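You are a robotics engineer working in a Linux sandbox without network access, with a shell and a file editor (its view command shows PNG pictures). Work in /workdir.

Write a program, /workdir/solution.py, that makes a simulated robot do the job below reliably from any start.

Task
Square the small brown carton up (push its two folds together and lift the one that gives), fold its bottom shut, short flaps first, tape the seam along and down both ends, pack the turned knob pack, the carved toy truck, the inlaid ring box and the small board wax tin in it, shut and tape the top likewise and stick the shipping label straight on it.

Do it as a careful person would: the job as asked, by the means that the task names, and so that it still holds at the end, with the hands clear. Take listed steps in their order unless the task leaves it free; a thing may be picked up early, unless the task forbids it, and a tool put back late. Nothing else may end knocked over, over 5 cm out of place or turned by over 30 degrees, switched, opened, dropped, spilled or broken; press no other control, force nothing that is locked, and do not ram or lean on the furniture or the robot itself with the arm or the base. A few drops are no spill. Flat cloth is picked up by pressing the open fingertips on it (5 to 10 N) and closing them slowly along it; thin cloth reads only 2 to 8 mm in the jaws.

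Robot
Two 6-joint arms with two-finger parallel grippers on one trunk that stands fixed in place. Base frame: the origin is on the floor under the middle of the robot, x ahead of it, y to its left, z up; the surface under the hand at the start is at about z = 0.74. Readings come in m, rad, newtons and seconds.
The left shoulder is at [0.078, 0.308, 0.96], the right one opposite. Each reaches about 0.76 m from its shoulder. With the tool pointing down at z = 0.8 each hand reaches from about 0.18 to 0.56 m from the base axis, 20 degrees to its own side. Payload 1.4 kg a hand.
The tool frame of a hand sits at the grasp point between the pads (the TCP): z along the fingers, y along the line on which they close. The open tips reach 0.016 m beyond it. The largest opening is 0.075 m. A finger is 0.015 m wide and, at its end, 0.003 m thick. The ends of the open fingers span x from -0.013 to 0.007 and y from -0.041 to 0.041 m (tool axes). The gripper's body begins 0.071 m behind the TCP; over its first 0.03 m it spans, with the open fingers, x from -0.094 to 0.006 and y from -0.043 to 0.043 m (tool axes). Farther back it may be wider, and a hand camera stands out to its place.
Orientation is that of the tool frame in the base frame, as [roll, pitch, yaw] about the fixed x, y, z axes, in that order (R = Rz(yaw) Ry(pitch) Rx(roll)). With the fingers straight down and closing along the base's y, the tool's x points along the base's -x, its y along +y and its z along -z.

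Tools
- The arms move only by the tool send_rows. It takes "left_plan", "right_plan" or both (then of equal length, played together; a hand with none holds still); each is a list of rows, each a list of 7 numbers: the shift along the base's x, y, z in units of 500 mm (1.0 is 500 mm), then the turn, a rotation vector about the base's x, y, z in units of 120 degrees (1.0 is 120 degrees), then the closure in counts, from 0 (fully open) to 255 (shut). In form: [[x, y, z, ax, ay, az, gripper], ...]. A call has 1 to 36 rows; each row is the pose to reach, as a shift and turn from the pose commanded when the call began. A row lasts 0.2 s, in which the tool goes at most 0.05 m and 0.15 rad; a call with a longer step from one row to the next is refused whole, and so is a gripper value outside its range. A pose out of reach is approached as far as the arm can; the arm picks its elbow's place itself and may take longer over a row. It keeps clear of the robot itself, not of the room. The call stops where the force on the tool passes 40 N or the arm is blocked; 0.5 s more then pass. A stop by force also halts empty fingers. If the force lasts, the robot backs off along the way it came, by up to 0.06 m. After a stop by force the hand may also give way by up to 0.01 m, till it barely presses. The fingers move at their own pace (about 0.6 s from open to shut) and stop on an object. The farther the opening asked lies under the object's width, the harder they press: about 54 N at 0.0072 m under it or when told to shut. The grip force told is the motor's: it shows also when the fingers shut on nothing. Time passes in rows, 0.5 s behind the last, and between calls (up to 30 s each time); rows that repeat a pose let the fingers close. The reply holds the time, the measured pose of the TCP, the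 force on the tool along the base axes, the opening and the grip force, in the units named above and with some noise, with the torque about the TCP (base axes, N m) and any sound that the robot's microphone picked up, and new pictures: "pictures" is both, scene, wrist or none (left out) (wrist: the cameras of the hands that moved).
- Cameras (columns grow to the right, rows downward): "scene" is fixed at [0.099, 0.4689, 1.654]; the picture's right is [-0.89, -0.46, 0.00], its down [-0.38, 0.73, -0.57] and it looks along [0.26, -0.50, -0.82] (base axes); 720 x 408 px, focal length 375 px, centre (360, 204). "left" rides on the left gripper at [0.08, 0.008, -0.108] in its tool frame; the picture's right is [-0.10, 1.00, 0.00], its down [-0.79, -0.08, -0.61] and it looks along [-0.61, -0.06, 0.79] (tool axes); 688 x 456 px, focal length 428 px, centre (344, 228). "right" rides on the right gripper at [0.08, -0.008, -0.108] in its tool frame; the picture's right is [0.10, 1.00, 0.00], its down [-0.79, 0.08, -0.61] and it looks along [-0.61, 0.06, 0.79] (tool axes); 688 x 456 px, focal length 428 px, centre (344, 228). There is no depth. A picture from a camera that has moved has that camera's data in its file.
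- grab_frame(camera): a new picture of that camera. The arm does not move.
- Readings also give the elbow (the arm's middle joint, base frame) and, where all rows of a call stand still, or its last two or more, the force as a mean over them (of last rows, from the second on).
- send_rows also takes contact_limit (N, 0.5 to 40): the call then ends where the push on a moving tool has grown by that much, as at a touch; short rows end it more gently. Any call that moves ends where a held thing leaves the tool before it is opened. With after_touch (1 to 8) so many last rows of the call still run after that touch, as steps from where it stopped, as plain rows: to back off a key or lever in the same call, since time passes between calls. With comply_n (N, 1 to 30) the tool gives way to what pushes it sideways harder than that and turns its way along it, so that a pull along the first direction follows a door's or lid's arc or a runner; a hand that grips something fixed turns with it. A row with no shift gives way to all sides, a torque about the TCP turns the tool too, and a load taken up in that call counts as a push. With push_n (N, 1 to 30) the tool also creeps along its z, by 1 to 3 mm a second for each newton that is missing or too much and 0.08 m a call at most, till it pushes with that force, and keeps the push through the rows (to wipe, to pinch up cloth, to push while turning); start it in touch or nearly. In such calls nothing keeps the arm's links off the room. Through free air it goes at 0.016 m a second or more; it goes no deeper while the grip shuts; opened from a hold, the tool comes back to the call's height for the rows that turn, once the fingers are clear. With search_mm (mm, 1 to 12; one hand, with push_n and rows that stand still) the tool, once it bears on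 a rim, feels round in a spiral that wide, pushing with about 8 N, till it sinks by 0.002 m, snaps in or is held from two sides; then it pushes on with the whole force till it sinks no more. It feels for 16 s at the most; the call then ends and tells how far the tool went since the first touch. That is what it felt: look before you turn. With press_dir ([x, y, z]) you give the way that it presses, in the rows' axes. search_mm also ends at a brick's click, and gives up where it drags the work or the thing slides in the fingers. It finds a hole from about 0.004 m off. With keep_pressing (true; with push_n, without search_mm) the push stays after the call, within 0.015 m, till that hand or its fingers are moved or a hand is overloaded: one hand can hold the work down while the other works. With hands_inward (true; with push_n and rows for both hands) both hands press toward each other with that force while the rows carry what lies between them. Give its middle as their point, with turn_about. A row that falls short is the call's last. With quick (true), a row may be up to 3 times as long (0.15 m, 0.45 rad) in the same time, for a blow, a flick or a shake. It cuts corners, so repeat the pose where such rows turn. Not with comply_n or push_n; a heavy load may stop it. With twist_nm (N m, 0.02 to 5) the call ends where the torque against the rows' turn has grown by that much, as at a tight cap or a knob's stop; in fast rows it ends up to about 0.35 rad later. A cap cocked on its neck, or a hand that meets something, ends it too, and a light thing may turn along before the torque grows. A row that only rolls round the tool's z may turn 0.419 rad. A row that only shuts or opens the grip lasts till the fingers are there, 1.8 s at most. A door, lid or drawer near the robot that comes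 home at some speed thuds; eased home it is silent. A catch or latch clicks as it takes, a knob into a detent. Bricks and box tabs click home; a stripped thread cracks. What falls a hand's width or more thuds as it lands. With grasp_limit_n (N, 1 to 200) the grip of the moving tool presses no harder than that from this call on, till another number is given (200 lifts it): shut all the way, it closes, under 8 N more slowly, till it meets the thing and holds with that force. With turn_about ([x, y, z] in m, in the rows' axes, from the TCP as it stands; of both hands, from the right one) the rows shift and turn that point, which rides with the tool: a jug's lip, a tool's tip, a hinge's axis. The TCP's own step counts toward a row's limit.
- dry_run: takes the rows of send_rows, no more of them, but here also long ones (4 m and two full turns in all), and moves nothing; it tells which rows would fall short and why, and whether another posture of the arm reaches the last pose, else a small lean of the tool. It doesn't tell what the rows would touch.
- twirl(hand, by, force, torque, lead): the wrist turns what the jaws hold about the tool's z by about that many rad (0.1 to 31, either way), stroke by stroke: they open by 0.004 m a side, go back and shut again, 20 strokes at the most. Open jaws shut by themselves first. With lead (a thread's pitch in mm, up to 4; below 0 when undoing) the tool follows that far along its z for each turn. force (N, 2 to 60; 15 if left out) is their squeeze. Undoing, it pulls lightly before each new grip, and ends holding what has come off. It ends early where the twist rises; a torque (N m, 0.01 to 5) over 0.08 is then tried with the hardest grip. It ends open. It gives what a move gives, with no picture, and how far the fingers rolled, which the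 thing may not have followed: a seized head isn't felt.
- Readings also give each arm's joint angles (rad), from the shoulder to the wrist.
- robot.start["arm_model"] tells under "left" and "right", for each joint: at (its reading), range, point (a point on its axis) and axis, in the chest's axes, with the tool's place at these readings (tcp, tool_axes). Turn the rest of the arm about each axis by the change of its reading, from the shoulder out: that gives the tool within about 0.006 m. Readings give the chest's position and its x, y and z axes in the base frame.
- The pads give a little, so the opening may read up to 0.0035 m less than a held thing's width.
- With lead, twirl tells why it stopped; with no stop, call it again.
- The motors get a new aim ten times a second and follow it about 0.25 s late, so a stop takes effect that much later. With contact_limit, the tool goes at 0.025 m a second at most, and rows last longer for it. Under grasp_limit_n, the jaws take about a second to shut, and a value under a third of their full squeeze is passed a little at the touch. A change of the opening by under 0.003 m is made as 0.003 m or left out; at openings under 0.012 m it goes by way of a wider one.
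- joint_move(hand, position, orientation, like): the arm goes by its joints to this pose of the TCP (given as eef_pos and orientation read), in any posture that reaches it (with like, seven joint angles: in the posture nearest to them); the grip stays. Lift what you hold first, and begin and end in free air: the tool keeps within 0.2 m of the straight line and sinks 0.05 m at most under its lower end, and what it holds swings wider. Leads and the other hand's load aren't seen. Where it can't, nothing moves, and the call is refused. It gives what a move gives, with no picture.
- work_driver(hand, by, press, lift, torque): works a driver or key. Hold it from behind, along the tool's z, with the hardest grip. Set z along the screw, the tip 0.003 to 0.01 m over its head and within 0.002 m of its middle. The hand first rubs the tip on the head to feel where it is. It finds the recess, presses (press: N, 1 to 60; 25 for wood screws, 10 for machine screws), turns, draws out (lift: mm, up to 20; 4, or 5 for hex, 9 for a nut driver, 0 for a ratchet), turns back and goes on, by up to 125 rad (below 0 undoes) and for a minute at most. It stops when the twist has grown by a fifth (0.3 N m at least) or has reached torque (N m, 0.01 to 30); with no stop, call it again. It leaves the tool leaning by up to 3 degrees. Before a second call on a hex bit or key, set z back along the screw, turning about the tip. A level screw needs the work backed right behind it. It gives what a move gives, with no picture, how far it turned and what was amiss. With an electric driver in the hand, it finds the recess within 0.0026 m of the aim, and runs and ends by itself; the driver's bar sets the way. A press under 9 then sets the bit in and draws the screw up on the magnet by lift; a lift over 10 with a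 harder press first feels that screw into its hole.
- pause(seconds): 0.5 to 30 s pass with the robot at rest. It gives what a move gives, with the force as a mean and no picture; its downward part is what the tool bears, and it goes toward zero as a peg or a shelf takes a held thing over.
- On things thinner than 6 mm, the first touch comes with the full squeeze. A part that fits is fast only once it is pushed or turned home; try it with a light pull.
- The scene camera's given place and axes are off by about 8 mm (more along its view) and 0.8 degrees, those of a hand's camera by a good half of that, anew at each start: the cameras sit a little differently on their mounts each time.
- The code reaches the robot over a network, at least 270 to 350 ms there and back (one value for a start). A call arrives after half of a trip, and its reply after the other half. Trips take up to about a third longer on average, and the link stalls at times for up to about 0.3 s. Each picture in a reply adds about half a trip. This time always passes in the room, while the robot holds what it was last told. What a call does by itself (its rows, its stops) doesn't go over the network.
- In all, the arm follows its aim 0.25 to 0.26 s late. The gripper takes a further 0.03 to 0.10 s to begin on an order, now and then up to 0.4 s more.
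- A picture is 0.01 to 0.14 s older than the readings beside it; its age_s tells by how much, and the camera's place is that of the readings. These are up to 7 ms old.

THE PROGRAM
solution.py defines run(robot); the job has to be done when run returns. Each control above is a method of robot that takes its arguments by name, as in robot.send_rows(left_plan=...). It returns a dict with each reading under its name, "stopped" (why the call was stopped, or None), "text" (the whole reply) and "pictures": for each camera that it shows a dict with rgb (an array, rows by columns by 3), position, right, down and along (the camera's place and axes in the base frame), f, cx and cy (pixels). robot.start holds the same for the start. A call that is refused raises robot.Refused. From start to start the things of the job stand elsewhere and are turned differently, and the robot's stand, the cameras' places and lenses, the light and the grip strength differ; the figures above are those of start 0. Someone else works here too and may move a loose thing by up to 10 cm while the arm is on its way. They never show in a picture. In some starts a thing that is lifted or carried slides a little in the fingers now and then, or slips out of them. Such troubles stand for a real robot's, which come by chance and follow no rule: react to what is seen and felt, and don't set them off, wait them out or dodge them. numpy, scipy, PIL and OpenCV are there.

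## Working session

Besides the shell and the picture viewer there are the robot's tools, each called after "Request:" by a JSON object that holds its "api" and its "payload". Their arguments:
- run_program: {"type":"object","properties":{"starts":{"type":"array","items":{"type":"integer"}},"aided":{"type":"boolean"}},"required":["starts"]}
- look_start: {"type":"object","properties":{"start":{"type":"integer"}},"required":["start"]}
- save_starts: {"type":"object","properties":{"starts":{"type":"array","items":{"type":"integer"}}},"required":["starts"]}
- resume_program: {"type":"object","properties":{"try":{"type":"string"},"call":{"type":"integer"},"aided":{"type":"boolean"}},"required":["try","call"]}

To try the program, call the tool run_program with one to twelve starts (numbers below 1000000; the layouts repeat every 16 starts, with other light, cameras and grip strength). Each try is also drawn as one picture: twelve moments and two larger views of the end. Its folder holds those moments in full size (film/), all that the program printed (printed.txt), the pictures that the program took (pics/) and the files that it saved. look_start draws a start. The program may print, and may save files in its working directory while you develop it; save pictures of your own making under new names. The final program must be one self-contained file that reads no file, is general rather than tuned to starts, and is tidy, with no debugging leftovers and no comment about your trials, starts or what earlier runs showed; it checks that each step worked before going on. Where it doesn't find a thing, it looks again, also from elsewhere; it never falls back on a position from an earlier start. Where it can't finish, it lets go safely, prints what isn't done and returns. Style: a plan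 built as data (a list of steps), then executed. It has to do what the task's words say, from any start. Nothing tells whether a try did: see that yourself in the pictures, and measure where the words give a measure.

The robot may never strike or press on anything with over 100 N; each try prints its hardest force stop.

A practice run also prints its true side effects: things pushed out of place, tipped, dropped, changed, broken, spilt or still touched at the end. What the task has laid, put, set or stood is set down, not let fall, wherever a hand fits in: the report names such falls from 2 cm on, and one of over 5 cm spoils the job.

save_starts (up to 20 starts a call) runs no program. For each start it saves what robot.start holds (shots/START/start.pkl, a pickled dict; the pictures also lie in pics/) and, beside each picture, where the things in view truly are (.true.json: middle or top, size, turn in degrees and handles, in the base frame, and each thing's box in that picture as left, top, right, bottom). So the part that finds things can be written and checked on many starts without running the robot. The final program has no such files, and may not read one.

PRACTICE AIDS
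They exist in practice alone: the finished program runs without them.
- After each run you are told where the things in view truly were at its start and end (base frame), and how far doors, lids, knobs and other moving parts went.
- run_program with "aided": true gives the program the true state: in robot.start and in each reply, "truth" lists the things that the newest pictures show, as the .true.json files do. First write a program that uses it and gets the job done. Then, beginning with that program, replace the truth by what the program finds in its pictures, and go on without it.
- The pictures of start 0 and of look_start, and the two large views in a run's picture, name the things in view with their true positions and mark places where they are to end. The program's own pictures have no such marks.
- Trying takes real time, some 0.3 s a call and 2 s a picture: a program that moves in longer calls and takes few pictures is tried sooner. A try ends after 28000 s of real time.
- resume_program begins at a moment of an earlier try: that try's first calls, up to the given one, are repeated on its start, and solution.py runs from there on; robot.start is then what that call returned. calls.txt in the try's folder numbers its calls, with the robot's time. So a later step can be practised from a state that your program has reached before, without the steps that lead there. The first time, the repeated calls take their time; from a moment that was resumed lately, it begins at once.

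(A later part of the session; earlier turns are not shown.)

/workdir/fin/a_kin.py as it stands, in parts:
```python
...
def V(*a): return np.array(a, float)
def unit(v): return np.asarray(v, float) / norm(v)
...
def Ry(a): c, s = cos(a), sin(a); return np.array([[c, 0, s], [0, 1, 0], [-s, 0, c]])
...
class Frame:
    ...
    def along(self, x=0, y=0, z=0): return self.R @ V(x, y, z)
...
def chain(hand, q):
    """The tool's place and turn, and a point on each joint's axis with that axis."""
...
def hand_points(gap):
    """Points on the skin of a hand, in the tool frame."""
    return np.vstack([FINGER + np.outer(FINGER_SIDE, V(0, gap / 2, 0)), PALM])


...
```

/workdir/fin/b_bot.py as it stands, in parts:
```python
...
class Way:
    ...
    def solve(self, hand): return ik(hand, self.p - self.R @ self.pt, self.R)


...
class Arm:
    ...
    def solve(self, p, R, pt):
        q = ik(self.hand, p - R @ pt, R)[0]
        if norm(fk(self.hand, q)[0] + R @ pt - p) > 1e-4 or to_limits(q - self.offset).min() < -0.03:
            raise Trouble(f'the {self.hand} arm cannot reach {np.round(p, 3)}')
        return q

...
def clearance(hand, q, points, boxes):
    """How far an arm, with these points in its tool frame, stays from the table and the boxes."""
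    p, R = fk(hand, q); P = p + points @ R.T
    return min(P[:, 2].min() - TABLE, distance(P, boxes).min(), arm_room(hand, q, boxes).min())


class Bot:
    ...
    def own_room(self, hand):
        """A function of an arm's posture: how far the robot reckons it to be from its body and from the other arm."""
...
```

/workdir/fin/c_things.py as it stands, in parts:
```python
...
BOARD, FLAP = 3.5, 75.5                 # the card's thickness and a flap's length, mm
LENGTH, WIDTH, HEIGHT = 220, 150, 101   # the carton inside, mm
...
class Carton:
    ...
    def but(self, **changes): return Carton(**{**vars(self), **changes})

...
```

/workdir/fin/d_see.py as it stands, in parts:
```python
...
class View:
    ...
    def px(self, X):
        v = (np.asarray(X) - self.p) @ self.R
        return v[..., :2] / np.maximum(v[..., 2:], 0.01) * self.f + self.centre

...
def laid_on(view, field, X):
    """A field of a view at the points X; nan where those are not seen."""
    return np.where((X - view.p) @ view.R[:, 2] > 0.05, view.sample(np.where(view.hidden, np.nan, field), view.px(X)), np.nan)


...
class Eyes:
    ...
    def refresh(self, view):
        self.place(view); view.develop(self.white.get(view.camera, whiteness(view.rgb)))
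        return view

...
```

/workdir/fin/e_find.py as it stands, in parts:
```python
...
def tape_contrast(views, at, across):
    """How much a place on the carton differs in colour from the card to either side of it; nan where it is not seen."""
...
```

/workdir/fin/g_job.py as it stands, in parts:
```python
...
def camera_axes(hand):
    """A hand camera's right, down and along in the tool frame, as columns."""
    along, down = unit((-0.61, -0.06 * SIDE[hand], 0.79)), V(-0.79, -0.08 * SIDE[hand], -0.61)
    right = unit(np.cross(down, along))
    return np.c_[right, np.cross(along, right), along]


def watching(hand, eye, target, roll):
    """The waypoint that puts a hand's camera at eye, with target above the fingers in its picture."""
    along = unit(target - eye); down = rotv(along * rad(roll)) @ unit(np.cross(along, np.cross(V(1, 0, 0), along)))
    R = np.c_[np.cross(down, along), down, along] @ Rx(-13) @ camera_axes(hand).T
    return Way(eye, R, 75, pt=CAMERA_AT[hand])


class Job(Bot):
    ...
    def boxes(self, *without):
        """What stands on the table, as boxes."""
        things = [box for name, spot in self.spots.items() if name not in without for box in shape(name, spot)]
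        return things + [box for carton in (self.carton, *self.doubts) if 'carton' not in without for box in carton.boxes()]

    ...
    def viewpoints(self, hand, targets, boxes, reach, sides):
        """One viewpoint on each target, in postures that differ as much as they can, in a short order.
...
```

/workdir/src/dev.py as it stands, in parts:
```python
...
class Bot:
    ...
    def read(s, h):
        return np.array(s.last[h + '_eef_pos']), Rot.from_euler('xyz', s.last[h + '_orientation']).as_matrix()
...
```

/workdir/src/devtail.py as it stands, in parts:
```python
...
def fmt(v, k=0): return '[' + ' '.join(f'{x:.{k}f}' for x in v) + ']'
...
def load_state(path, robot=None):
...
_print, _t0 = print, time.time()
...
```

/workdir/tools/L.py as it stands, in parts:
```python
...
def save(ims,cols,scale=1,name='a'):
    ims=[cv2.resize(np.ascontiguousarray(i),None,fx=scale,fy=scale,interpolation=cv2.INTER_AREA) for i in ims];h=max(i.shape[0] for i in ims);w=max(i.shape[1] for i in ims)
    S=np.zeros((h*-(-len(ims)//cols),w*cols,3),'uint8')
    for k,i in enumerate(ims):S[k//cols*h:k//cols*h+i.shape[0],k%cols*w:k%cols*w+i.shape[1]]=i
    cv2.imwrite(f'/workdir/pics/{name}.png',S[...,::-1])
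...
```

View /workdir/runs/107_start203/film.png

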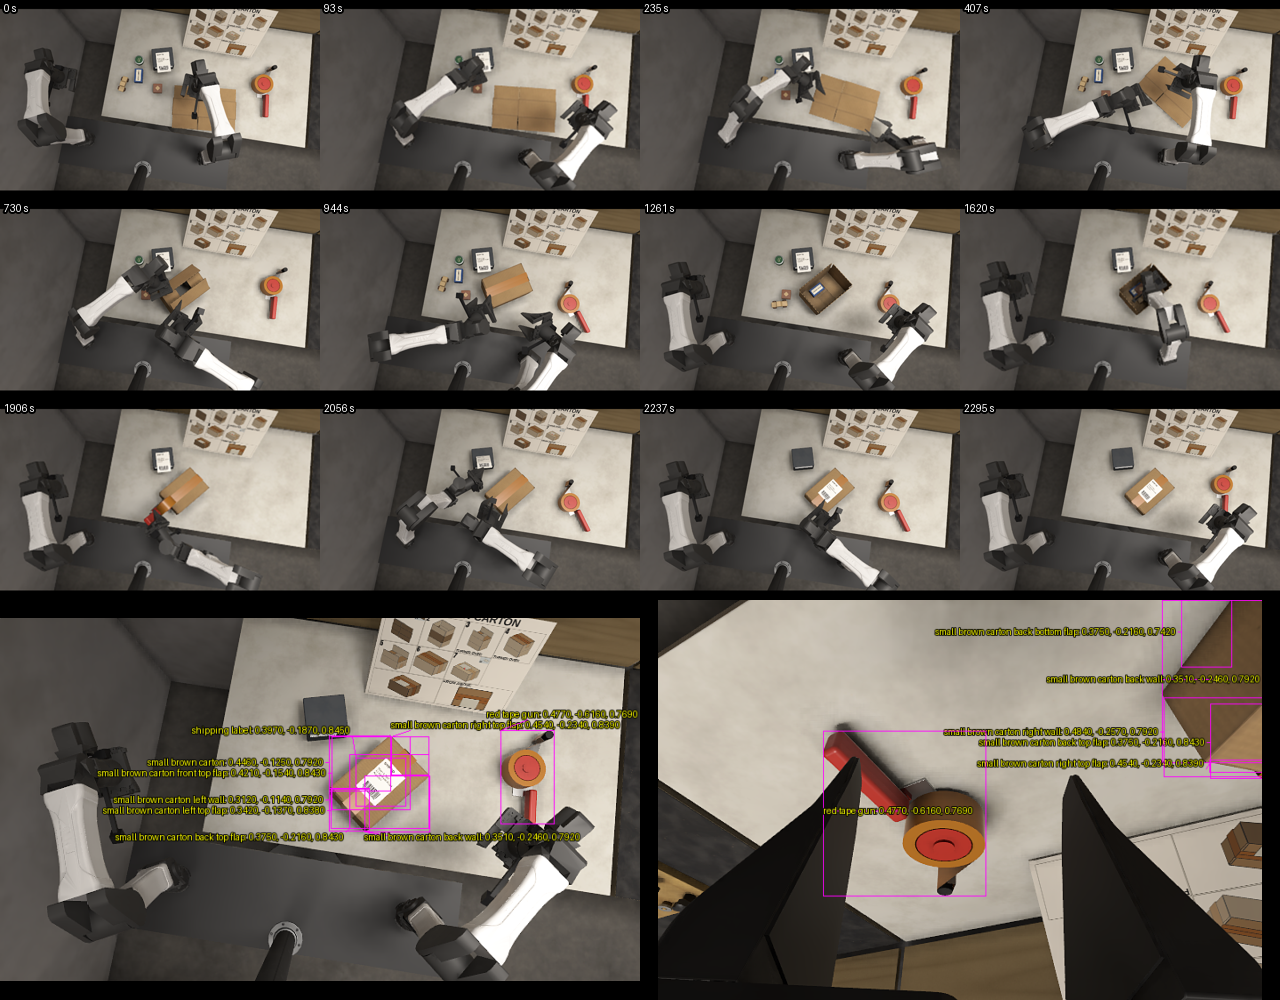

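```bash
cd /workdir && cat tools/L.py && ls runs/*/s16.pkl | tail -30 && grep -n "class Taping" -A62 fin/f_holds.py && grep -n "def watching" -A12 fin/*.py && grep -n "def laid_on" -A14 fin/*.py && grep -h "^19 \|^20 \|^15 " runs/10[0-6]*/log.txt | tail -12
```

```text
import glob,sys,os
TOOLS=1;sys.path.insert(0,'/workdir/tools')
exec(''.join(open(f).read() for f in sorted(glob.glob('/workdir/fin/*.py'))+['/workdir/src/devtail.py']))
def save(ims,cols,scale=1,name='a'):
    ims=[cv2.resize(np.ascontiguousarray(i),None,fx=scale,fy=scale,interpolation=cv2.INTER_AREA) for i in ims];h=max(i.shape[0] for i in ims);w=max(i.shape[1] for i in ims)
    S=np.zeros((h*-(-len(ims)//cols),w*cols,3),'uint8')
    for k,i in enumerate(ims):S[k//cols*h:k//cols*h+i.shape[0],k%cols*w:k%cols*w+i.shape[1]]=i
    cv2.imwrite(f'/workdir/pics/{name}.png',S[...,::-1])
def drawn(v,boxes,im=None,col=(255,0,255)):
    im=v.rgb.copy() if im is None else im;m,n=outline(v,boxes,0.004)
    if len(m):
        for u in v.px(on_edges(corners(boxes),m)):
            x,y=np.round(u).astype(int)
            if 0<=y<im.shape[0] and 0<=x<im.shape[1]:im[y,x]=col
    return im
def views_of(run,job,first=0,last=1e9):
    """Views rebuilt from a run's pictures (the other arm is taken to be at rest)."""
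    import json,types
    out=[];ref={}
    for f in sorted(glob.glob(f'/workdir/runs/{run}/pics/*.png'),key=lambda f:int(os.path.basename(f).split('_')[0])):
        if not first<=int(os.path.basename(f).split('_')[0])<=last: continue
        j=json.load(open(f[:-4]+'.json'));cam=f[:-4].split('_')[-1];j['rgb']=cv2.imread(f)[...,::-1].copy()
        arms={h:types.SimpleNamespace(q_read=REST[h].solve(h)[0],gap=75) for h in HANDS};v=View(cam,j,arms)
        if cam in HANDS:
            R=v.R@camera_axes(cam).T;v.arms[cam]=(ik(cam,v.p-R@CAMERA_AT[cam],R)[0],0.075)
        out.append(job.eyes.refresh(v))
    return out
runs/100_start57/s16.pkl
runs/100_start59/s16.pkl
runs/101_start58/s16.pkl
runs/101_start60/s16.pkl
runs/101_start61/s16.pkl
runs/101_start62/s16.pkl
runs/101_start64/s16.pkl
runs/101_start67/s16.pkl
runs/101_start69/s16.pkl
runs/101_start70/s16.pkl
runs/101_start71/s16.pkl
runs/101_start72/s16.pkl
runs/102_start63/s16.pkl
runs/102_start74/s16.pkl
runs/102_start76/s16.pkl
runs/102_start77/s16.pkl
runs/102_start78/s16.pkl
runs/102_start88/s16.pkl
runs/102_start91/s16.pkl
runs/103_start100/s16.pkl
runs/103_start101/s16.pkl
runs/103_start102/s16.pkl
runs/103_start103/s16.pkl
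runs/103_start107/s16.pkl
runs/103_start115/s16.pkl
runs/103_start66/s16.pkl
runs/103_start96/s16.pkl
runs/103_start97/s16.pkl
runs/103_start98/s16.pkl
runs/103_start99/s16.pkl
257:class Taping(Hold):
258-    """The right hand rolls the gun up the carton's +x wall, along the seam and down the other wall, and tips it to cut.
259-    The left hand first keeps the long flaps shut, and then steadies the carton from beside the tape."""
260-    CHOICES = dict(rise=(80, 4), fall=(40, 1), shut_x=(-55, 12), shut_tilt=(24, 5), steady_x=(-10, 25), steady_y=(50, 5),
261-                   steady_az=(-40, 25), steady_tilt=(25, 5), steady_roll=(-40, 40))
262-    LOW, END, PAUSE = 66, LENGTH / 2 + BOARD + 10, 52   # the roller: how far down the walls, x at the walls, x while the left hand shifts
263-    CUT, GIVE = 20, 7       # the tipping that brings the blade to the wall; how far gun and fingers give under the roller's push, mm
264-    PUSH = 5.5              # N
265-    ROLLER_AT, off = GUN_GRIP.local(ROLLER / 1000) / 1000, ZERO     # off: by how much the roller has been felt to stand off, mm
266-
267-    def roller(self, x, down, force=ZERO, tipped=0):
268-        """The roller at x, down mm below where it rolls on the top. The gun leans up from the seam less and less."""
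269-        at, lean = self.carton.frame, np.interp(x, (-115, self.PAUSE), (self.fall, self.rise)) + tipped
270-        p = at(*self.off + V(x, 0, self.carton.rim + BOARD + 10 - down))
271-        return Way(p, at.R @ Ry(lean) @ Rx(90) @ GUN_GRIP.R, 0, at.R @ force, self.ROLLER_AT)
272-
273-    def miss(self, arm):
274-        """How far an arm's roller stands from its goal, along the carton's axes."""
275-        return (arm.pose(self.ROLLER_AT)[0] - arm.goal(self.ROLLER_AT).p) @ self.carton.frame.R * 1000
276-
277-    def shut(self, up, gap, force=ZERO):
278-        at = self.carton.frame
279-        return Way(at(self.shut_x, 0, self.carton.rim + BOARD + up), at.R @ tool(0, self.shut_tilt), gap, at.R @ force)
280-
281-    def steady(self, up, force=ZERO):
282-        at = self.carton.frame
283-        return Way(at(self.steady_x, self.steady_y, self.carton.rim + BOARD + up),
284-                   at.R @ tool(self.steady_az, self.steady_tilt, self.steady_roll), 0, at.R @ force)
285-
286-    def gun(self, way):
287-        R = way.R @ GUN_GRIP.R.T
288-        return Frame(way.p - R @ ROLLER / 1000, R)
289-
290-    def strains(self, room):
291-        shut, steady, push = self.shut(0, 40, V(3, 0, -16)), self.steady(0, V(-3, 0, -16)), V(5.5, 0, 0)
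292-        strain = room.strain({'left': self.shut(50, 75)})
293-        midway = self.roller(self.PAUSE, 0, -5 * UP)
294-        for left, right in ((shut, self.roller(self.END + 20, self.LOW)), (shut, self.roller(self.END, 0, -push)), (self.shut(25, 40), midway),
295-                            (self.steady(30), midway), (steady, self.roller(-30, 0, -6 * UP)), (steady, self.roller(-self.END, 0, push)),
296-                            (steady, self.roller(-self.END, self.LOW, push)), (steady, self.roller(-self.END - 12, 30)),
297-                            (steady, self.roller(-self.END - 22, self.LOW, ZERO, self.CUT))):
298-            gun = self.gun(right); points = gun.origin + GUN_SKIN @ gun.R.T / 1000
299-            strain += room.strain({'left': left, 'right': right}) + [room.keeps(points, 17)]
300-            strain.append(lack(distance(left.p + (hand_points(left.gap / 1000) - TIP) @ left.R.T, gun_boxes(gun)), 0.012, 0.004))
301-        return strain
302-
303-
304-class Tipping(Hold):
305-    """Both hands squeeze the shut end of the carton, each with one open finger, and lay it down at the spot goal."""
306-    CHOICES = dict(lean=(45, 3), first=(50, 5), last=(-15, 5))
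307-
308-    def laid(self): return Carton(self.goal, skew=90, lower=self.carton.upper)
309-
310-    def squeeze(self, hand, angle, force=0, out=0):
311-        s = SIDE[hand]
312-        at = on_table(*between(shifted(self.carton.spot, 0, -48), shifted(self.goal, 0, -6), angle / 90))
313-        R = at.R @ Rx(between(self.first, self.last, angle / 90)) @ tool(90 - 90 * s, self.lean, -90 * s)
314-        z = 126 * sin(angle) + 120 * cos(angle) + 12 * sin(2 * angle)
315-        finger = TIP - V(0, 0.0375, 0) * np.sign(R[:, 1] @ at.along(s))
316-        return Way(at(-s * (LENGTH / 2 + BOARD + out), 0, z), R, 75, at.along(s * force), finger)
317-
318-    def strains(self, room):
319-        walls = self.carton.boxes()[::3]
fin/g_job.py:14:def watching(hand, eye, target, roll):
fin/g_job.py-15-    """The waypoint that puts a hand's camera at eye, with target above the fingers in its picture."""
fin/g_job.py-16-    along = unit(target - eye); down = rotv(along * rad(roll)) @ unit(np.cross(along, np.cross(V(1, 0, 0), along)))
fin/g_job.py-17-    R = np.c_[np.cross(down, along), down, along] @ Rx(-13) @ camera_axes(hand).T
fin/g_job.py-18-    return Way(eye, R, 75, pt=CAMERA_AT[hand])
fin/g_job.py-19-
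fin/g_job.py-20-
fin/g_job.py-21-class Job(Bot):
fin/g_job.py-22-    """The robot, its cameras and what it knows of the table."""
fin/g_job.py-23-
fin/g_job.py-24-    def __init__(self, robot):
fin/g_job.py-25-        super().__init__(robot)
fin/g_job.py-26-        self.eyes = Eyes(self)
fin/d_see.py:177:def laid_on(view, field, X):
fin/d_see.py-178-    """A field of a view at the points X; nan where those are not seen."""
fin/d_see.py-179-    return np.where((X - view.p) @ view.R[:, 2] > 0.05, view.sample(np.where(view.hidden, np.nan, field), view.px(X)), np.nan)
fin/d_see.py-180-
fin/d_see.py-181-
fin/d_see.py-182-def votes(views, field, X=GRID):
fin/d_see.py-183-    """The mean of a field, less a half, over the views that see the points X."""
fin/d_see.py-184-    laid = np.array([laid_on(v, field(v), X) for v in views])
fin/d_see.py-185-    return (np.nansum(laid - 0.5, 0) / np.maximum(np.isfinite(laid).sum(0), 1)).astype('float32')
fin/d_see.py-186-
fin/d_see.py-187-
fin/d_see.py-188-def best_match(values, patterns, yaws):
fin/d_see.py-189-    """The score and the spot at which the worst of the patterns, functions of x and y in mm, matches values on GRID best."""
fin/d_see.py-190-    u, v = np.meshgrid(*[np.arange(-62, 63) * 4.0] * 2, indexing='ij'); best = (-np.inf,)
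fin/d_see.py-191-    for yaw in yaws:
15 tape the top #650 cpu11 real1963 m289 bt=90 ft=90 lt=93 lW=88 rt=91 c[451 -56 792]-39/90
19 put the tape gun back #792 cpu2 real2756 m289 
20 take the hands clear #793 cpu0 real2765 m289 
15 tape the top #701 cpu12 real2020 m297 bt=90 ft=90 lt=92 lW=88 rt=90 c[465 -116 792]-43/90
19 put the tape gun back #836 cpu1 real2442 m297 
20 take the hands clear #837 cpu0 real2445 m297 
15 tape the top #653 cpu10 real1954 m280 bt=90 ft=90 lt=93 lW=88 rt=91 c[463 -71 792]-42/90
19 put the tape gun back #795 cpu2 real2238 m280 
20 take the hands clear #796 cpu0 real2240 m280 
15 tape the top #668 cpu13 real2096 m300 bt=90 ft=90 lt=92 lW=88 rt=90 c[439 -113 792]-47/90
19 put the tape gun back #801 cpu1 real2350 m300 
20 take the hands clear #802 cpu0 real2354 m300 
```

```bash
cd /workdir && cat > /tmp/vp.py <<'E'
exec(open('/workdir/tools/L.py').read())
import multiprocessing as mp, time
def one(f):
    job=load_state(f); at=job.carton.frame; o=f.split('/')[-2]+fmt(job.carton.spot*V(1000,1000,1))
    for hand,s in (('right',1),('left',1),('left',-1),('right',-1)):
      for lean in ((1,0,0.9),):
        T=at(s*(LENGTH/2+BOARD),0,job.carton.rim-25); t=time.process_time()
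        ws=list(job.viewpoints(hand,[T],job.boxes(),(0.22,0.36),[at.along(s*lean[0],lean[1],lean[2])]))
        o+=f' | {hand[0]}{s}'+''.join(f' {fmt(unit(w.p-T)@at.R,2)}{norm(w.p-T):.2f}' for w in ws)+f' t{time.process_time()-t:.1f}'
    return o
fs=sorted(glob.glob('/workdir/runs/10[23]_*/s16.pkl'))
with mp.Pool(4) as p:
    for o in p.map(one,fs): _print(o)
E
nproc; time python3 /tmp/vp.py; grep -n "^LIMITS\|^RANGE\|range" fin/a_kin.py | head; grep -n "def boxes" -A14 fin/g_job.py; grep -n "leaflet" fin/c_things.py
```

```text
2
102_start63[417 -89 -41] | r1 [-0.09 -0.45 0.89]0.34 t0.2 | l1 t0.3 | l-1 [-0.74 -0.13 0.66]0.30 t0.0 | r-1 [-0.42 -0.65 0.64]0.36 t0.2
102_start74[411 -107 -38] | r1 [0.39 -0.47 0.79]0.26 t0.2 | l1 t0.3 | l-1 [-0.75 -0.04 0.66]0.24 t0.0 | r-1 [-0.38 -0.41 0.83]0.34 t0.3
102_start76[424 -115 -42] | r1 [0.08 -0.55 0.83]0.32 t0.2 | l1 t0.3 | l-1 [-0.77 -0.14 0.62]0.23 t0.0 | r-1 [0.33 -0.52 0.79]0.28 t0.2
102_start77[413 -176 -39] | r1 [0.09 -0.30 0.95]0.24 t0.2 | l1 t0.3 | l-1 [-0.77 0.18 0.61]0.23 t0.0 | r-1 [-0.56 -0.41 0.72]0.34 t0.2
102_start78[403 -116 -46] | r1 [-0.20 -0.26 0.94]0.34 t0.2 | l1 t0.3 | l-1 [-0.67 0.04 0.74]0.24 t0.0 | r-1 [0.40 -0.39 0.83]0.34 t0.2
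102_start88[423 -98 -41] | r1 [0.21 -0.52 0.83]0.31 t0.2 | l1 t0.3 | l-1 [-0.72 -0.01 0.69]0.25 t0.0 | r-1 [0.03 -0.75 0.66]0.27 t0.3
102_start91[408 -156 -41] | r1 [-0.20 -0.40 0.89]0.35 t0.2 | l1 t0.3 | l-1 [-0.68 0.02 0.73]0.32 t0.0 | r-1 [-0.21 -0.64 0.74]0.29 t0.3
103_start100[429 -99 -43] | r1 [0.22 -0.65 0.72]0.25 t0.2 | l1 t0.3 | l-1 [-0.77 0.05 0.63]0.22 t0.0 | r-1 [-0.07 -0.45 0.89]0.26 t0.3
103_start101[418 -116 -41] | r1 [0.18 -0.42 0.89]0.25 t0.2 | l1 t0.3 | l-1 [-0.63 -0.13 0.77]0.23 t0.0 | r-1 [-0.65 -0.34 0.68]0.25 t0.1
103_start102[422 -162 -35] | r1 [-0.00 -0.50 0.86]0.33 t0.2 | l1 t0.3 | l-1 [-0.74 -0.02 0.67]0.33 t0.0 | r-1 [-0.23 -0.43 0.87]0.34 t0.1
103_start103[405 -115 -37] | r1 [0.17 -0.25 0.95]0.24 t0.2 | l1 t0.3 | l-1 [-0.73 -0.11 0.67]0.30 t0.0 | r-1 [-0.30 -0.31 0.90]0.22 t0.1
103_start107[410 -155 -37] | r1 [0.12 -0.34 0.93]0.28 t0.2 | l1 t0.3 | l-1 [-0.64 0.04 0.77]0.31 t0.0 | r-1 [-0.60 -0.22 0.77]0.29 t0.1
103_start115[386 -170 -42] | r1 [-0.04 -0.62 0.78]0.34 t0.2 | l1 t0.3 | l-1 [-0.74 0.18 0.65]0.35 t0.0 | r-1 [-0.30 -0.59 0.75]0.28 t0.3
103_start66[423 -127 -41] | r1 [-0.03 -0.54 0.84]0.36 t0.2 | l1 t0.3 | l-1 [-0.72 0.06 0.69]0.24 t0.0 | r-1 [-0.08 -0.20 0.98]0.29 t0.3
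103_start96[409 -115 -39] | r1 [0.07 -0.48 0.87]0.36 t0.2 | l1 t0.3 | l-1 [-0.67 0.17 0.72]0.23 t0.0 | r-1 [-0.39 -0.50 0.77]0.33 t0.1
103_start97[403 -171 -42] | r1 [0.07 -0.73 0.68]0.25 t0.2 | l1 t0.3 | l-1 [-0.73 0.07 0.68]0.24 t0.0 | r-1 [-0.51 -0.61 0.60]0.28 t0.3
103_start98[421 -121 -40] | r1 [-0.16 -0.65 0.74]0.33 t0.2 | l1 t0.3 | l-1 [-0.66 0.11 0.74]0.28 t0.0 | r-1 [0.02 -0.28 0.96]0.26 t0.3
103_start99[385 -166 -48] | r1 [0.30 -0.61 0.73]0.28 t0.2 | l1 t0.3 | l-1 [-0.68 0.10 0.72]0.32 t0.0 | r-1 [0.11 -0.65 0.75]0.34 t0.3
91:EDGES = [(i, j) for i in range(8) for j in range(i) if bin(i ^ j).count('1') == 1]
200:                + [(-44 + 31 * cos(a), 31 * sin(a), z) for z in (-120, -145, -170) for a in range(0, 360, 45)]
34:    def boxes(self, *without):
35-        """What stands on the table, as boxes."""
36-        things = [box for name, spot in self.spots.items() if name not in without for box in shape(name, spot)]
37-        return things + [box for carton in (self.carton, *self.doubts) if 'carton' not in without for box in carton.boxes()]
38-
39-    def room(self, *without): return Room(self.boxes(*without), self.near, {hand: arm.offset for hand, arm in self.arms.items()}, self.missed)
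40-
41-    def expect(self, carton, *otherwise):
42-        """Notes the state that the carton is about to be brought into. It may stay as it is, or end otherwise."""
43-        self.carton, self.doubts = carton, [self.carton, *otherwise]
44-
45-    def rest(self, *hands, boxes=None):
46-        """Takes hands to their resting places; where the way of one is barred, the other one first."""
47-        def back(hand):
48-            if norm(self.arms[hand].goal(ZERO).p - REST[hand].p) > 0.03: self.travel(hand, REST[hand], boxes or self.boxes())
89:    if name == 'leaflet': return [at.box((110, 0, 124), (30, 520, 330), Ry(LEAFLET_LEAN))]
real	0m7.640s
user	0m13.243s
sys	0m0.176s
```

```bash
cd /workdir && sed -n 100,235p fin/a_kin.py && sed -n 49,90p fin/g_job.py && sed -n 1,75p fin/d_see.py
```

```text
UPPER, FORE, FORE_UP, WRIST = 0.264, math.hypot(0.245, 0.06), math.atan2(0.06, 0.245), 0.074
WRIST_TO_TCP = V(0.044, 0, 0.1663)
TIP = V(-0.002, 0, 0.016)                       # the end of the shut fingers, in the tool frame
FULL_SQUEEZE = 200
STIFF = V(65, 65, 65, 12, 10, 10)               # N m per rad by which a joint trails its aim
DRAG = V(4.5, 10, 8.5, 7.5, 6, 7) / 1000        # rad by which friction holds a joint back
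SHELF = (V(-0.1, 0, 0.8335), LEVEL, V(0.265, 0.42, 0.0115))
OVERHANG = (V(-0.1, 0, 0.81), LEVEL, V(0.265, 0.42, 0.035))     # the shelf with what is under it
MAST = (V(-0.3, 0, 0.8), LEVEL, V(0.268, 0.074, 0.45))
HULL = np.array([(x, side * y, z, r) for x, y, z, r in (      # the hand as the robot sees it when it keeps clear of itself
    (-40, 0, -115, 25), (-112, 0, -128, 17), (-78, 47, -45, 13), (-8, 49, -37, 12), (-47, 71, -100, 10), (88, 0, -109, 16),
    (44, 0, -133, 9), (-49, 27, -5, 9), (3, 29, 13, 8)) for side in {1, -1 if y else 1}]) / 1000


def shoulder(hand): return V(0.06, 0.3 * SIDE[hand], 0.96)
def to_limits(q): return np.minimum(q - Q_LOW, Q_HIGH - q)


def tool(az=0, tilt=0, roll=0):
    """The tool leaning by tilt from straight down so that it points towards az, then rolled."""
    return Rz(az) @ Ry(-tilt) @ DOWN @ Rz(roll)


def chain(hand, q):
    """The tool's place and turn, and a point on each joint's axis with that axis."""
    s, base = SIDE[hand], shoulder(hand)
    Z = Rz(-s * deg(q[0])); start = base + Z[:, 0] * 0.02
    elbow = start + Z @ V(math.sin(q[1]), 0, math.cos(q[1])) * UPPER
    a = q[1] + q[2] - math.pi / 2
    wrist = elbow + Z @ V(math.cos(a - FORE_UP), 0, -math.sin(a - FORE_UP)) * FORE
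    A = Z @ Ry(deg(a + q[3]) - 90); B = A @ Rx(s * (deg(q[4]) - 90)); R = B @ Rz(s * deg(q[5])) @ DOWN
    ball = wrist - A[:, 2] * WRIST
    return (ball + R @ WRIST_TO_TCP, R, np.array([base, start, elbow, wrist, ball, ball]),
            np.array([V(0, 0, -s), Z[:, 1], Z[:, 1], Z[:, 1], s * A[:, 0], s * B[:, 2]]))


def fk(hand, q): return chain(hand, q)[:2]


def jacobian(hand, q, pt=ZERO):
    """How the tool point pt moves with each joint."""
    p, R, points, axes = chain(hand, q)
    return np.cross(axes, p + R @ pt - points).T


def ik(hand, p, R):
    """Joint angles, and the margin in rad to the nearest limit (negative: out of reach)."""
    s = SIDE[hand]; w = p - R @ WRIST_TO_TCP - shoulder(hand)
    yaw = math.atan2(w[1], w[0]); M = Rz(-deg(yaw)) @ R @ DOWN
    swing = -math.asin(max(-1, min(1, M[1, 2]))); pitch = math.atan2(M[0, 2], M[2, 2])
    x = math.hypot(w[0], w[1]) - 0.02 + WRIST * math.sin(pitch); z = w[2] + WRIST * math.cos(pitch)
    d = math.hypot(x, z)
    bend = math.acos(max(-1, min(1, (d * d - UPPER ** 2 - FORE ** 2) / (2 * UPPER * FORE))))
    lift = math.atan2(x, z) - math.atan2(FORE * math.sin(bend), UPPER + FORE * math.cos(bend))
    q = V(-s * yaw, lift, bend + FORE_UP, pitch - lift - bend - FORE_UP + math.pi, s * swing + math.pi / 2,
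          s * math.atan2(M[1, 0], M[1, 1]))
    return q, min(to_limits(q).min(), (UPPER + FORE - d - 0.01) * 6)


def links(hand, q):
    """The arm without its hand as balls: their middles and radii. The last is the motor that juts out of the wrist."""
    _, _, P, axes = chain(hand, q)
    middles = [P[2], 0.55 * P[2] + 0.45 * P[3], 0.22 * P[2] + 0.78 * P[3], P[3], P[4], P[4] + SIDE[hand] * axes[4] * 0.07]
    return np.array(middles), V(0.04, 0.05, 0.04, 0.045, 0.036, 0.038)


def balls(hand, q):
    """Arm and hand as the balls that the robot keeps clear of itself."""
    (p, R), (X, r) = fk(hand, q), links(hand, q)
    return np.vstack([X[:5], p + HULL[:, :3] @ R.T]), np.r_[r[:5], HULL[:, 3]]


def arm_room(hand, q, boxes):
    """How far each of an arm's links stays from the boxes."""
    X, r = links(hand, q)
    return distance(X, boxes) - r


def leeway(hand, X, r):
    """How far an arm's balls stay from the robot's own body, beyond the gap that the robot keeps."""
    post = outside(X - shoulder(hand) + UP * 0.08, UP * 0.08) - 0.057
    return (np.minimum(distance(X, [SHELF, MAST]), post) - r).min() - 0.011


def apart(X, r, Y, s):
    """How far two arms' balls stay from each other, beyond the gap that the robot keeps."""
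    return (norm(X[:, None] - Y, axis=2) - r[:, None] - s).min() - 0.016


def finger_points(gap, side, backs=(0, 10, 20, 32, 44, 56, 70, 87)):
    """Points on the skin of one finger, these mm behind its end, in the tool frame."""
    P = []
    for back in backs:
        flare = min(3 + 0.18 * min(back, 20) + 0.65 * max(back - 20, 0), 30)
        for x in np.linspace(-max(9, 8 + back * 0.98), 6, 2 + back // 20):
            P += [(x, side * (gap * 500 + y), 16 - back) for y in (0, flare)]
    return np.array(P) / 1000


PALM = np.array([(x, y, z) for z in (-71, -101) for x in np.linspace(-94, 6, 6) for y in (-43, -22, 0, 22, 43)]
                + [(-44 + 31 * cos(a), 31 * sin(a), z) for z in (-120, -145, -170) for a in range(0, 360, 45)]
                + [(x, 0, -128 + x / 8) for x in (0, 20, 40, 60)]
                + [(80 + x, y, -108 + z) for x in (-18, 18) for y in (-22, 22) for z in (-22, 8)]) / 1000
FINGER, FINGER_SIDE = np.vstack([finger_points(0, -1), finger_points(0, 1)]), np.repeat((-1, 1), len(finger_points(0, 1)))


def hand_points(gap):
    """Points on the skin of a hand, in the tool frame."""
    return np.vstack([FINGER + np.outer(FINGER_SIDE, V(0, gap / 2, 0)), PALM])


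def counts(gap):
    """The closure that gives this opening, in mm."""
    return int(round(np.interp(gap, (0, 16.6, 27, 40, 45.6, 51, 61, 75), (255, 200, 160, 120, 100, 80, 50, 0))))


        for hand in hands or HANDS:
            try:
                back(hand)
            except NoWay:
                back(OTHER[hand])
                back(hand)

    def hold(self, kind, room=None, **given):
        """The best hold of a kind for the carton as it is, sought also from the choices that the layout has made."""
        tried = []
        for start in [(), *(hold.choices for _, hold in self.layout.holds() if type(hold) is kind)]:
            tried.append(kind.suited(room or self.room('carton'), start, **{'carton': self.carton, **given}))
            if tried[-1].left_over < 1: break
        best = min(tried, key=lambda hold: hold.left_over)
        self.log_hold(best)
        return best

    def withdraw(self, ways, **options):
        """Moves the hands towards their waypoints as far as they reach with ease."""
        for hand, way in ways.items():
            arm, own_room = self.arms[hand], self.own_room(hand)
            for p in np.linspace(way.p, arm.goal(way.pt).p, 9):
                ways[hand] = way.but(p=p)
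                q, margin = ways[hand].solve(hand)
                if min(margin + 0.03, *to_limits(q - arm.offset)) > 0.04 and own_room(q) > min(0.003, own_room(arm.q) - 0.002): break
        return self.move(ways, **{'step': 18, **options})

    def freedom(self, hand, way):
        """How far an arm at a waypoint would be from the other arm."""
        arm, other = self.arms[hand], self.arms[OTHER[hand]]
        return apart(*balls(hand, way.solve(hand)[0] - arm.offset), *balls(other.hand, other.q - other.offset))

    def go(self, hand, way, boxes=None, **options):
        """Takes a hand to a waypoint, the other one making way where it has to."""
        if self.freedom(hand, way) > 0.005:
            with contextlib.suppress(NoWay): return self.travel(hand, way, boxes or self.boxes(), **options)
        self.rest(OTHER[hand])
        self.travel(hand, way, boxes or self.boxes(), **options)

    def gather(self, ways):
        """Takes the hands to their waypoints, first the one whose place is the freer, or else the other one."""
# ---------------------------------------------------------------- seeing

HUES = {    # range of hue in degrees, range of colour strength, and least brightness
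    'card': (50, 74, 0.2, 0.6, 0.4), 'tan': (50, 88, 0.14, 0.62, 0.3), 'brown': (18, 48, 0.24, 1.2, 0.06),
    'red': (-14, 18, 0.4, 3, 0.06), 'orange': (-14, 80, 0.3, 3, 0.06), 'green': (120, 178, 0.18, 3, 0.06), 'blue': (200, 265, 0.25, 3, 0.06)}


def whiteness(rgb):
    """The colour of the table in a picture: that of its bluest part."""
    pixels = rgb[::3, ::3].reshape(-1, 3).astype(float)
    white = np.median(pixels[pixels[:, 2] >= np.percentile(pixels[:, 2], 85)], 0) + 2
    return white / white.max()


def grown(mask, pixels): return cv2.dilate(mask.astype('uint8'), np.ones((2 * pixels + 1,) * 2, 'uint8')) > 0


class View:
    """A picture, with the place of its camera and the arms as they were read."""

    def __init__(self, camera, picture, arms):
        self.camera, self.rgb, self.f = camera, picture['rgb'], picture['f']
        self.centre = V(picture['cx'] - 0.5, picture['cy'] - 0.5)
        u, _, vt = np.linalg.svd(np.array([picture['right'], picture['down'], picture['along']]).T)
        self.told = self.p, self.R = V(*picture['position']), u @ vt
        self.arms = {hand: (arm.q_read, arm.gap / 1000) for hand, arm in arms.items()}

    def place(self, mount, offsets):
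        """Corrects the camera's place by the error of its mount and by the arms' joint offsets."""
        p, R = self.told; R = R @ rotv(mount[3:]); p = p + R @ mount[:3]
        self.offsets = offsets
        if self.camera in HANDS:
            q = self.arms[self.camera][0]
            (p0, R0), (p1, R1) = fk(self.camera, q), fk(self.camera, q + offsets[self.camera])
            p, R = p1 + R1 @ R0.T @ (p - p0), R1 @ R0.T @ R
        self.p, self.R = p, R

    def develop(self, white):
        """Works out brightness, hue and colour strength against the table's colour, and what the robot hides."""
        rgb = (cv2.GaussianBlur(self.rgb.astype('float32'), (0, 0), 0.7) + 2) / white.astype('float32')
        self.hidden = self.robot_mask()
        rgb /= np.percentile(rgb.max(2)[~self.hidden], 88)
        red, green, blue = np.moveaxis(rgb + 0.01, 2, 0)
        a, b = np.log(red / green), np.log(green / blue)
        self.light, self.strength, self.hue = rgb.max(2), np.hypot(a, b), (np.degrees(np.arctan2(b, a)) + 60) % 360 - 60
        self.brown = np.clip((red - blue) / (red + green + blue + 0.05) / 0.16, 0, 1)

    def px(self, X):
        v = (np.asarray(X) - self.p) @ self.R
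        return v[..., :2] / np.maximum(v[..., 2:], 0.01) * self.f + self.centre

    def ray(self, uv):
        uv = (np.asarray(uv, float) - self.centre) / self.f
        return np.concatenate([uv, np.ones_like(uv[..., :1])], -1) @ self.R.T

    def on_level(self, uv, z):
        d = self.ray(uv)
        return self.p + d * ((z - self.p[2]) / np.minimum(d[..., 2:], -0.01))

    def cover(self, *clouds):
        """The pixels within the outlines of clouds of points."""
        mask = np.zeros(self.rgb.shape[:2], 'uint8')
        for X in clouds:
            X = X[(X - self.p) @ self.R[:, 2] > 0.02]
            if len(X) > 2: cv2.fillConvexPoly(mask, cv2.convexHull(np.clip(self.px(X), -2e4, 2e4).astype('int32')), 1)
        return mask > 0

    def robot_mask(self):
        clouds, own = [skin([SHELF], 0.05), skin([(V(-0.06, 0, 1.3), LEVEL, V(0.04, 0.04, 0.45))], 0.05)], []
        for hand, (q, gap) in self.arms.items():
            p, R, P, _ = chain(hand, q + self.offsets[hand])
            fingers = [p + finger_points(gap, side) @ R.T for side in (-1, 1)]
            if hand == self.camera:
                own = fingers
                continue
```

```bash
cd /workdir && grep -n "^Q_LOW\|^Q_HIGH\|Q_LOW, Q_HIGH" fin/a_kin.py && cat > /tmp/vp.py <<'E'
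exec(open('/workdir/tools/L.py').read())
import multiprocessing as mp, time
def one(f):
    job=load_state(f); at=job.carton.frame; o=f.split('/')[-2][4:]; hand='right'
    T=at(LENGTH/2+BOARD,0,job.carton.rim-25); t=time.process_time(); rng=np.random.default_rng(0); boxes=job.boxes(); points,own=hand_points(.075),job.own_room(hand); fine=[]
    for _ in range(12000):
        slant=unit(at.along(0.6,-0.5,0.7)+rng.normal(size=3)*0.25); d=rng.uniform(.22,.4); roll=rng.uniform(-180,180); side=rng.uniform(-28,28)
        eye=T+slant*d; w=watching(hand,eye,T,roll); C=camera_axes(hand); w=w.but(R=w.R@C@Ry(side)@C.T)
        q,m=w.solve(hand)
        if m>0.2 and abs(q[4]-math.pi/2)<.9 and chain(hand,q)[2][3:,0].min()>.14 and own(q)>.02 and clearance(hand,q,points,boxes)>.035: fine.append((slant@at.along(1),slant@at.R,d,roll,side,q))
    fine.sort(key=lambda f:-f[0]); b=fine[min(5,len(fine)-1)]
    return o+f' n{len(fine)} best{fine[0][0]:.2f} {fmt(b[1],2)} d{b[2]:.2f} r{b[3]:.0f} s{b[4]:.0f} {fmt(b[5],2)} t{time.process_time()-t:.1f}'
fs=sorted(glob.glob('/workdir/runs/10[23]_*/s16.pkl'))
with mp.Pool(2) as p:
    for o in p.map(one,fs): _print(o)
E
time python3 /tmp/vp.py
```

```text
98:Q_LOW = V(-2.583, -1.536, 0.035, -1.536, 0.035, -2.059)
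99:Q_HIGH = V(3.019, 2.059, 3.054, 1.536, 3.107, 2.059)
115:def to_limits(q): return np.minimum(q - Q_LOW, Q_HIGH - q)
start63 n555 best0.74 [0.67 -0.44 0.60] d0.22 r-115 s-22 [0.07 0.63 1.34 0.81 0.99 -1.46] t2.7
start74 n423 best0.69 [0.63 -0.59 0.50] d0.28 r-110 s-16 [-0.12 0.64 1.26 1.04 0.87 -1.64] t2.6
start76 n502 best0.74 [0.65 -0.45 0.61] d0.28 r-116 s-16 [-0.08 0.68 1.11 1.14 0.97 -1.73] t2.6
start77 n278 best0.69 [0.58 -0.62 0.52] d0.29 r-116 s-23 [-0.32 0.57 1.34 0.93 0.78 -1.70] t2.5
start78 n660 best0.81 [0.73 -0.50 0.46] d0.25 r-99 s-9 [-0.12 0.76 1.14 1.28 0.90 -1.69] t2.8
start88 n500 best0.73 [0.66 -0.51 0.55] d0.25 r-133 s-20 [-0.07 0.46 1.64 0.60 0.77 -1.77] t2.6
start91 n381 best0.69 [0.63 -0.59 0.51] d0.24 r-119 s-14 [-0.18 0.50 1.58 0.83 0.82 -1.82] t2.4
start100 n546 best0.74 [0.67 -0.44 0.60] d0.22 r-115 s-22 [0.04 0.64 1.33 0.80 0.99 -1.47] t2.5
start101 n476 best0.69 [0.64 -0.67 0.39] d0.25 r-108 s-8 [-0.17 0.63 1.42 0.99 0.77 -1.73] t2.4
start102 n220 best0.63 [0.56 -0.33 0.76] d0.23 r-128 s-27 [0.04 0.61 1.29 0.86 1.09 -1.69] t2.3
start103 n405 best0.69 [0.63 -0.64 0.45] d0.33 r-115 s-20 [-0.29 0.69 1.13 1.16 0.73 -1.81] t2.4
start107 n281 best0.69 [0.60 -0.32 0.73] d0.25 r127 s19 [-0.38 1.03 1.09 1.20 0.67 1.80] t2.2
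start115 n421 best0.74 [0.65 -0.49 0.58] d0.26 r-104 s-15 [-0.19 0.65 1.19 1.22 0.99 -1.72] t2.3
start66 n404 best0.69 [0.63 -0.64 0.44] d0.33 r-115 s-20 [-0.33 0.68 1.15 1.12 0.72 -1.80] t2.3
start96 n437 best0.69 [0.63 -0.64 0.44] d0.33 r-115 s-20 [-0.30 0.65 1.20 1.12 0.72 -1.79] t2.4
start97 n399 best0.69 [0.63 -0.46 0.63] d0.29 r-117 s-22 [-0.22 0.58 1.24 1.07 0.92 -1.78] t2.3
start98 n434 best0.69 [0.63 -0.71 0.31] d0.26 r-107 s-7 [-0.25 0.69 1.38 1.06 0.68 -1.83] t2.4
start99 n573 best0.75 [0.71 -0.62 0.34] d0.27 r-86 s-16 [-0.36 0.82 1.09 1.33 0.80 -1.58] t2.5
real	0m23.288s
user	0m45.075s
sys	0m0.120s
```

```bash
cd /workdir && cat > /tmp/wc.py <<'E'
exec(open('/workdir/tools/L.py').read())
import multiprocessing as mp, time
def one(f):
    try: job=load_state(f)
    except Exception as e: return f+' x'
    if not hasattr(job,'views'): return f+' no views'
    at=job.carton.frame; o=f.split('/')[-2][4:]+f.split('/')[-1][:-4]; top=job.carton.rim+BOARD; e=-(LENGTH/2+BOARD)
    vs=[job.eyes.refresh(v) for v in job.views]
    cs=[unit(v.p-at(e,0,top-25))@at.along(-1) for v in vs]
    good=[v for v,c in zip(vs,cs) if c>0.3]
    return o+' '+fmt([c for c in cs if c>.3],1)+fmt([tape_contrast(good,at(e,0,top-d),at.along(0,1)) for d in (10,20,30,40,50,60,75)],2)+fmt([tape_contrast(vs,at(x,0,top),at.along(0,1)) for x in range(-90,91,45)],2)
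fs=sorted(glob.glob('/workdir/runs/103_*/s16.pkl'))+sorted(glob.glob('/workdir/runs/103_*/s7.pkl'))+sorted(glob.glob('/workdir/runs/103_*/s15.pkl'))
with mp.Pool(2) as p:
    for o in p.map(one,fs): _print(o)
E
time python3 /tmp/wc.py; grep -h "  tape \|TROUBLE.*tape" runs/10[0-3]*/log.txt | cut -c1-60 | sort | uniq | head -0; grep -c "tape does not lie" runs/10[0-3]*/log.txt | grep -v ":0"
```

```text
start100s16 [0.3 0.5][0.75 0.76 0.73 0.30 0.31 0.34 nan][0.44 0.65 0.68 0.66 0.62]
start101s16 [][nan nan nan nan nan nan nan][nan 0.66 0.68 0.70 0.67]
start102s16 [0.4][0.36 0.28 0.33 nan nan nan nan][0.59 0.63 0.65 0.68 0.65]
start103s16 [0.4][0.22 0.11 0.09 0.14 0.14 0.13 nan][0.32 0.68 0.68 0.69 0.69]
start107s16 [0.3][nan nan nan nan nan nan nan][0.70 0.30 0.69 0.72 0.56]
start115s16 [0.3][nan nan nan nan nan nan nan][0.64 0.63 0.65 0.68 0.12]
start66s16 [0.6][nan nan nan nan nan nan nan][0.59 0.62 0.64 0.67 0.66]
start96s16 [0.4][0.03 0.26 0.22 0.25 nan nan nan][0.61 0.63 0.63 0.66 0.63]
start97s16 [0.3][nan nan nan nan nan nan nan][0.70 0.70 0.71 0.72 0.61]
start98s16 [0.5 0.4][0.26 0.12 0.12 0.20 nan nan nan][0.58 0.63 0.65 0.66 0.65]
start99s16 [0.5][nan nan nan nan nan nan nan][0.61 0.65 0.66 0.67 0.69]
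start100s7 [0.5 0.6][0.79 0.77 0.73 nan nan nan nan][0.66 0.65 0.65 0.66 0.68]
start101s7 [0.5][0.18 0.20 nan nan nan nan nan][0.44 0.65 0.64 0.67 0.66]
start102s7 [0.6 0.3][0.10 nan 0.43 0.49 0.50 0.33 0.02][0.60 0.65 0.67 0.67 0.68]
start103s7 [0.5 0.3][0.16 0.11 0.10 0.11 0.07 0.04 nan][0.45 0.62 0.63 0.64 0.66]
start107s7 [0.3][nan nan nan nan nan nan nan][0.26 0.66 0.67 0.68 0.65]
start115s7 [0.4 0.5][0.16 0.38 0.38 0.39 0.38 0.36 0.03][0.70 0.68 0.71 0.73 0.70]
start66s7 [][nan nan nan nan nan nan nan][0.32 0.61 0.59 0.62 0.53]
start96s7 [0.6][0.35 0.31 0.29 0.26 0.24 0.12 0.07][0.67 0.67 0.65 0.69 0.69]
start97s7 [0.7][0.13 0.14 0.13 0.13 0.10 0.03 0.03][0.59 0.68 0.69 0.72 0.68]
start98s7 [0.6 0.5][0.62 0.65 0.58 0.56 0.51 0.50 nan][0.41 0.66 0.64 0.69 0.63]
start99s7 [0.3][nan nan nan nan nan nan nan][0.70 0.68 0.71 0.70 0.72]
start100s15 [0.3 0.5][0.21 0.14 0.14 0.14 0.12 0.25 0.19][0.36 1.16 2.06 0.17 0.07]
start101s15 [0.4][nan nan nan nan nan nan nan][0.04 0.45 1.04 0.03 0.08]
start102s15 [][nan nan nan nan nan nan nan][0.08 0.07 1.50 0.10 0.04]
start103s15 [][nan nan nan nan nan nan nan][0.11 0.09 1.53 0.07 0.11]
start107s15 [0.6 0.3][0.05 0.06 0.04 0.05 0.12 nan nan][1.16 0.07 3.42 0.14 0.12]
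start115s15 [0.5][nan nan nan nan nan 0.17 0.16][1.15 0.13 1.03 0.26 0.05]
start66s15 [0.4][0.08 nan nan nan nan nan nan][0.06 0.04 1.17 0.06 0.04]
start96s15 [0.4][0.12 0.08 0.05 0.04 nan nan nan][0.02 0.78 0.75 0.09 0.09]
start97s15 [0.5][0.05 nan nan nan nan nan nan][0.24 1.88 3.63 0.10 0.07]
start98s15 [0.5][0.07 0.06 0.05 0.06 0.23 0.11 0.09][0.07 0.10 0.39 0.11 0.06]
start99s15 [0.4 0.5][0.15 0.03 0.02 0.02 nan nan nan][2.01 0.18 2.22 0.24 0.17]
runs/100_start47/log.txt:1
runs/102_start73/log.txt:1
runs/102_start76/log.txt:1
runs/102_start77/log.txt:1
real	0m4.698s
user	0m7.503s
sys	0m0.348s
```

```bash
cd /workdir && grep -h "  tape \|^15 " runs/103_start115/log.txt | cut -c1-120; cat > /tmp/wc.py <<'E'
exec(open('/workdir/tools/L.py').read())
import multiprocessing as mp, time
def one(f):
    job=load_state(f)
    at=job.carton.frame; o=f.split('/')[-2][9:]+f.split('/')[-1][:-4]; top=job.carton.rim+BOARD; e=-(LENGTH/2+BOARD)
    vs=[job.eyes.refresh(v) for v in job.views]
    y,d=np.meshgrid(np.arange(75,-76,-1.),np.arange(-10,100,1.)); X=at.origin+np.stack([e+0*y,y,top-d],-1)@at.R.T/1000
    def worth(v): return (unit(v.p-at(e,0,top-25))@at.along(-1))*np.isfinite(laid_on(v,v.light,X))[15:50,30:120].mean()
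    v=max(vs,key=worth); uv=v.px(X).astype('float32'); im=cv2.remap(v.rgb,uv[...,0],uv[...,1],cv2.INTER_LINEAR).astype(float); l=np.median(im.max(2))
    im=(im*130/max(l,5)).clip(0,255).astype('uint8'); cv2.putText(im,f'{o} {worth(v):.1f} L{l:.0f}',(2,104),0,.38,(0,255,0),1)
    return im
fs=sorted(glob.glob('/workdir/runs/103_*/s16.pkl'))+sorted(glob.glob('/workdir/runs/103_*/s7.pkl'))+sorted(glob.glob('/workdir/runs/103_*/s15.pkl'))[:10]
with mp.Pool(2) as p: save(p.map(one,fs),8)
E
python3 /tmp/wc.py
```

```text
  tape [0.70 0.68 0.71 0.73 0.70] bb=90 fb=90 lb=91 lW=89 rb=92 c[318 -196 866]-52/90
  tape [0.64 0.63 0.65 0.68 0.12] bt=90 ft=90 lt=90 lW=89 rt=90 c[431 -106 792]-41/90
15 tape the top #662 cpu11 real1991 m300 bt=90 ft=90 lt=90 lW=89 rt=90 c[431 -106 792]-41/90
```

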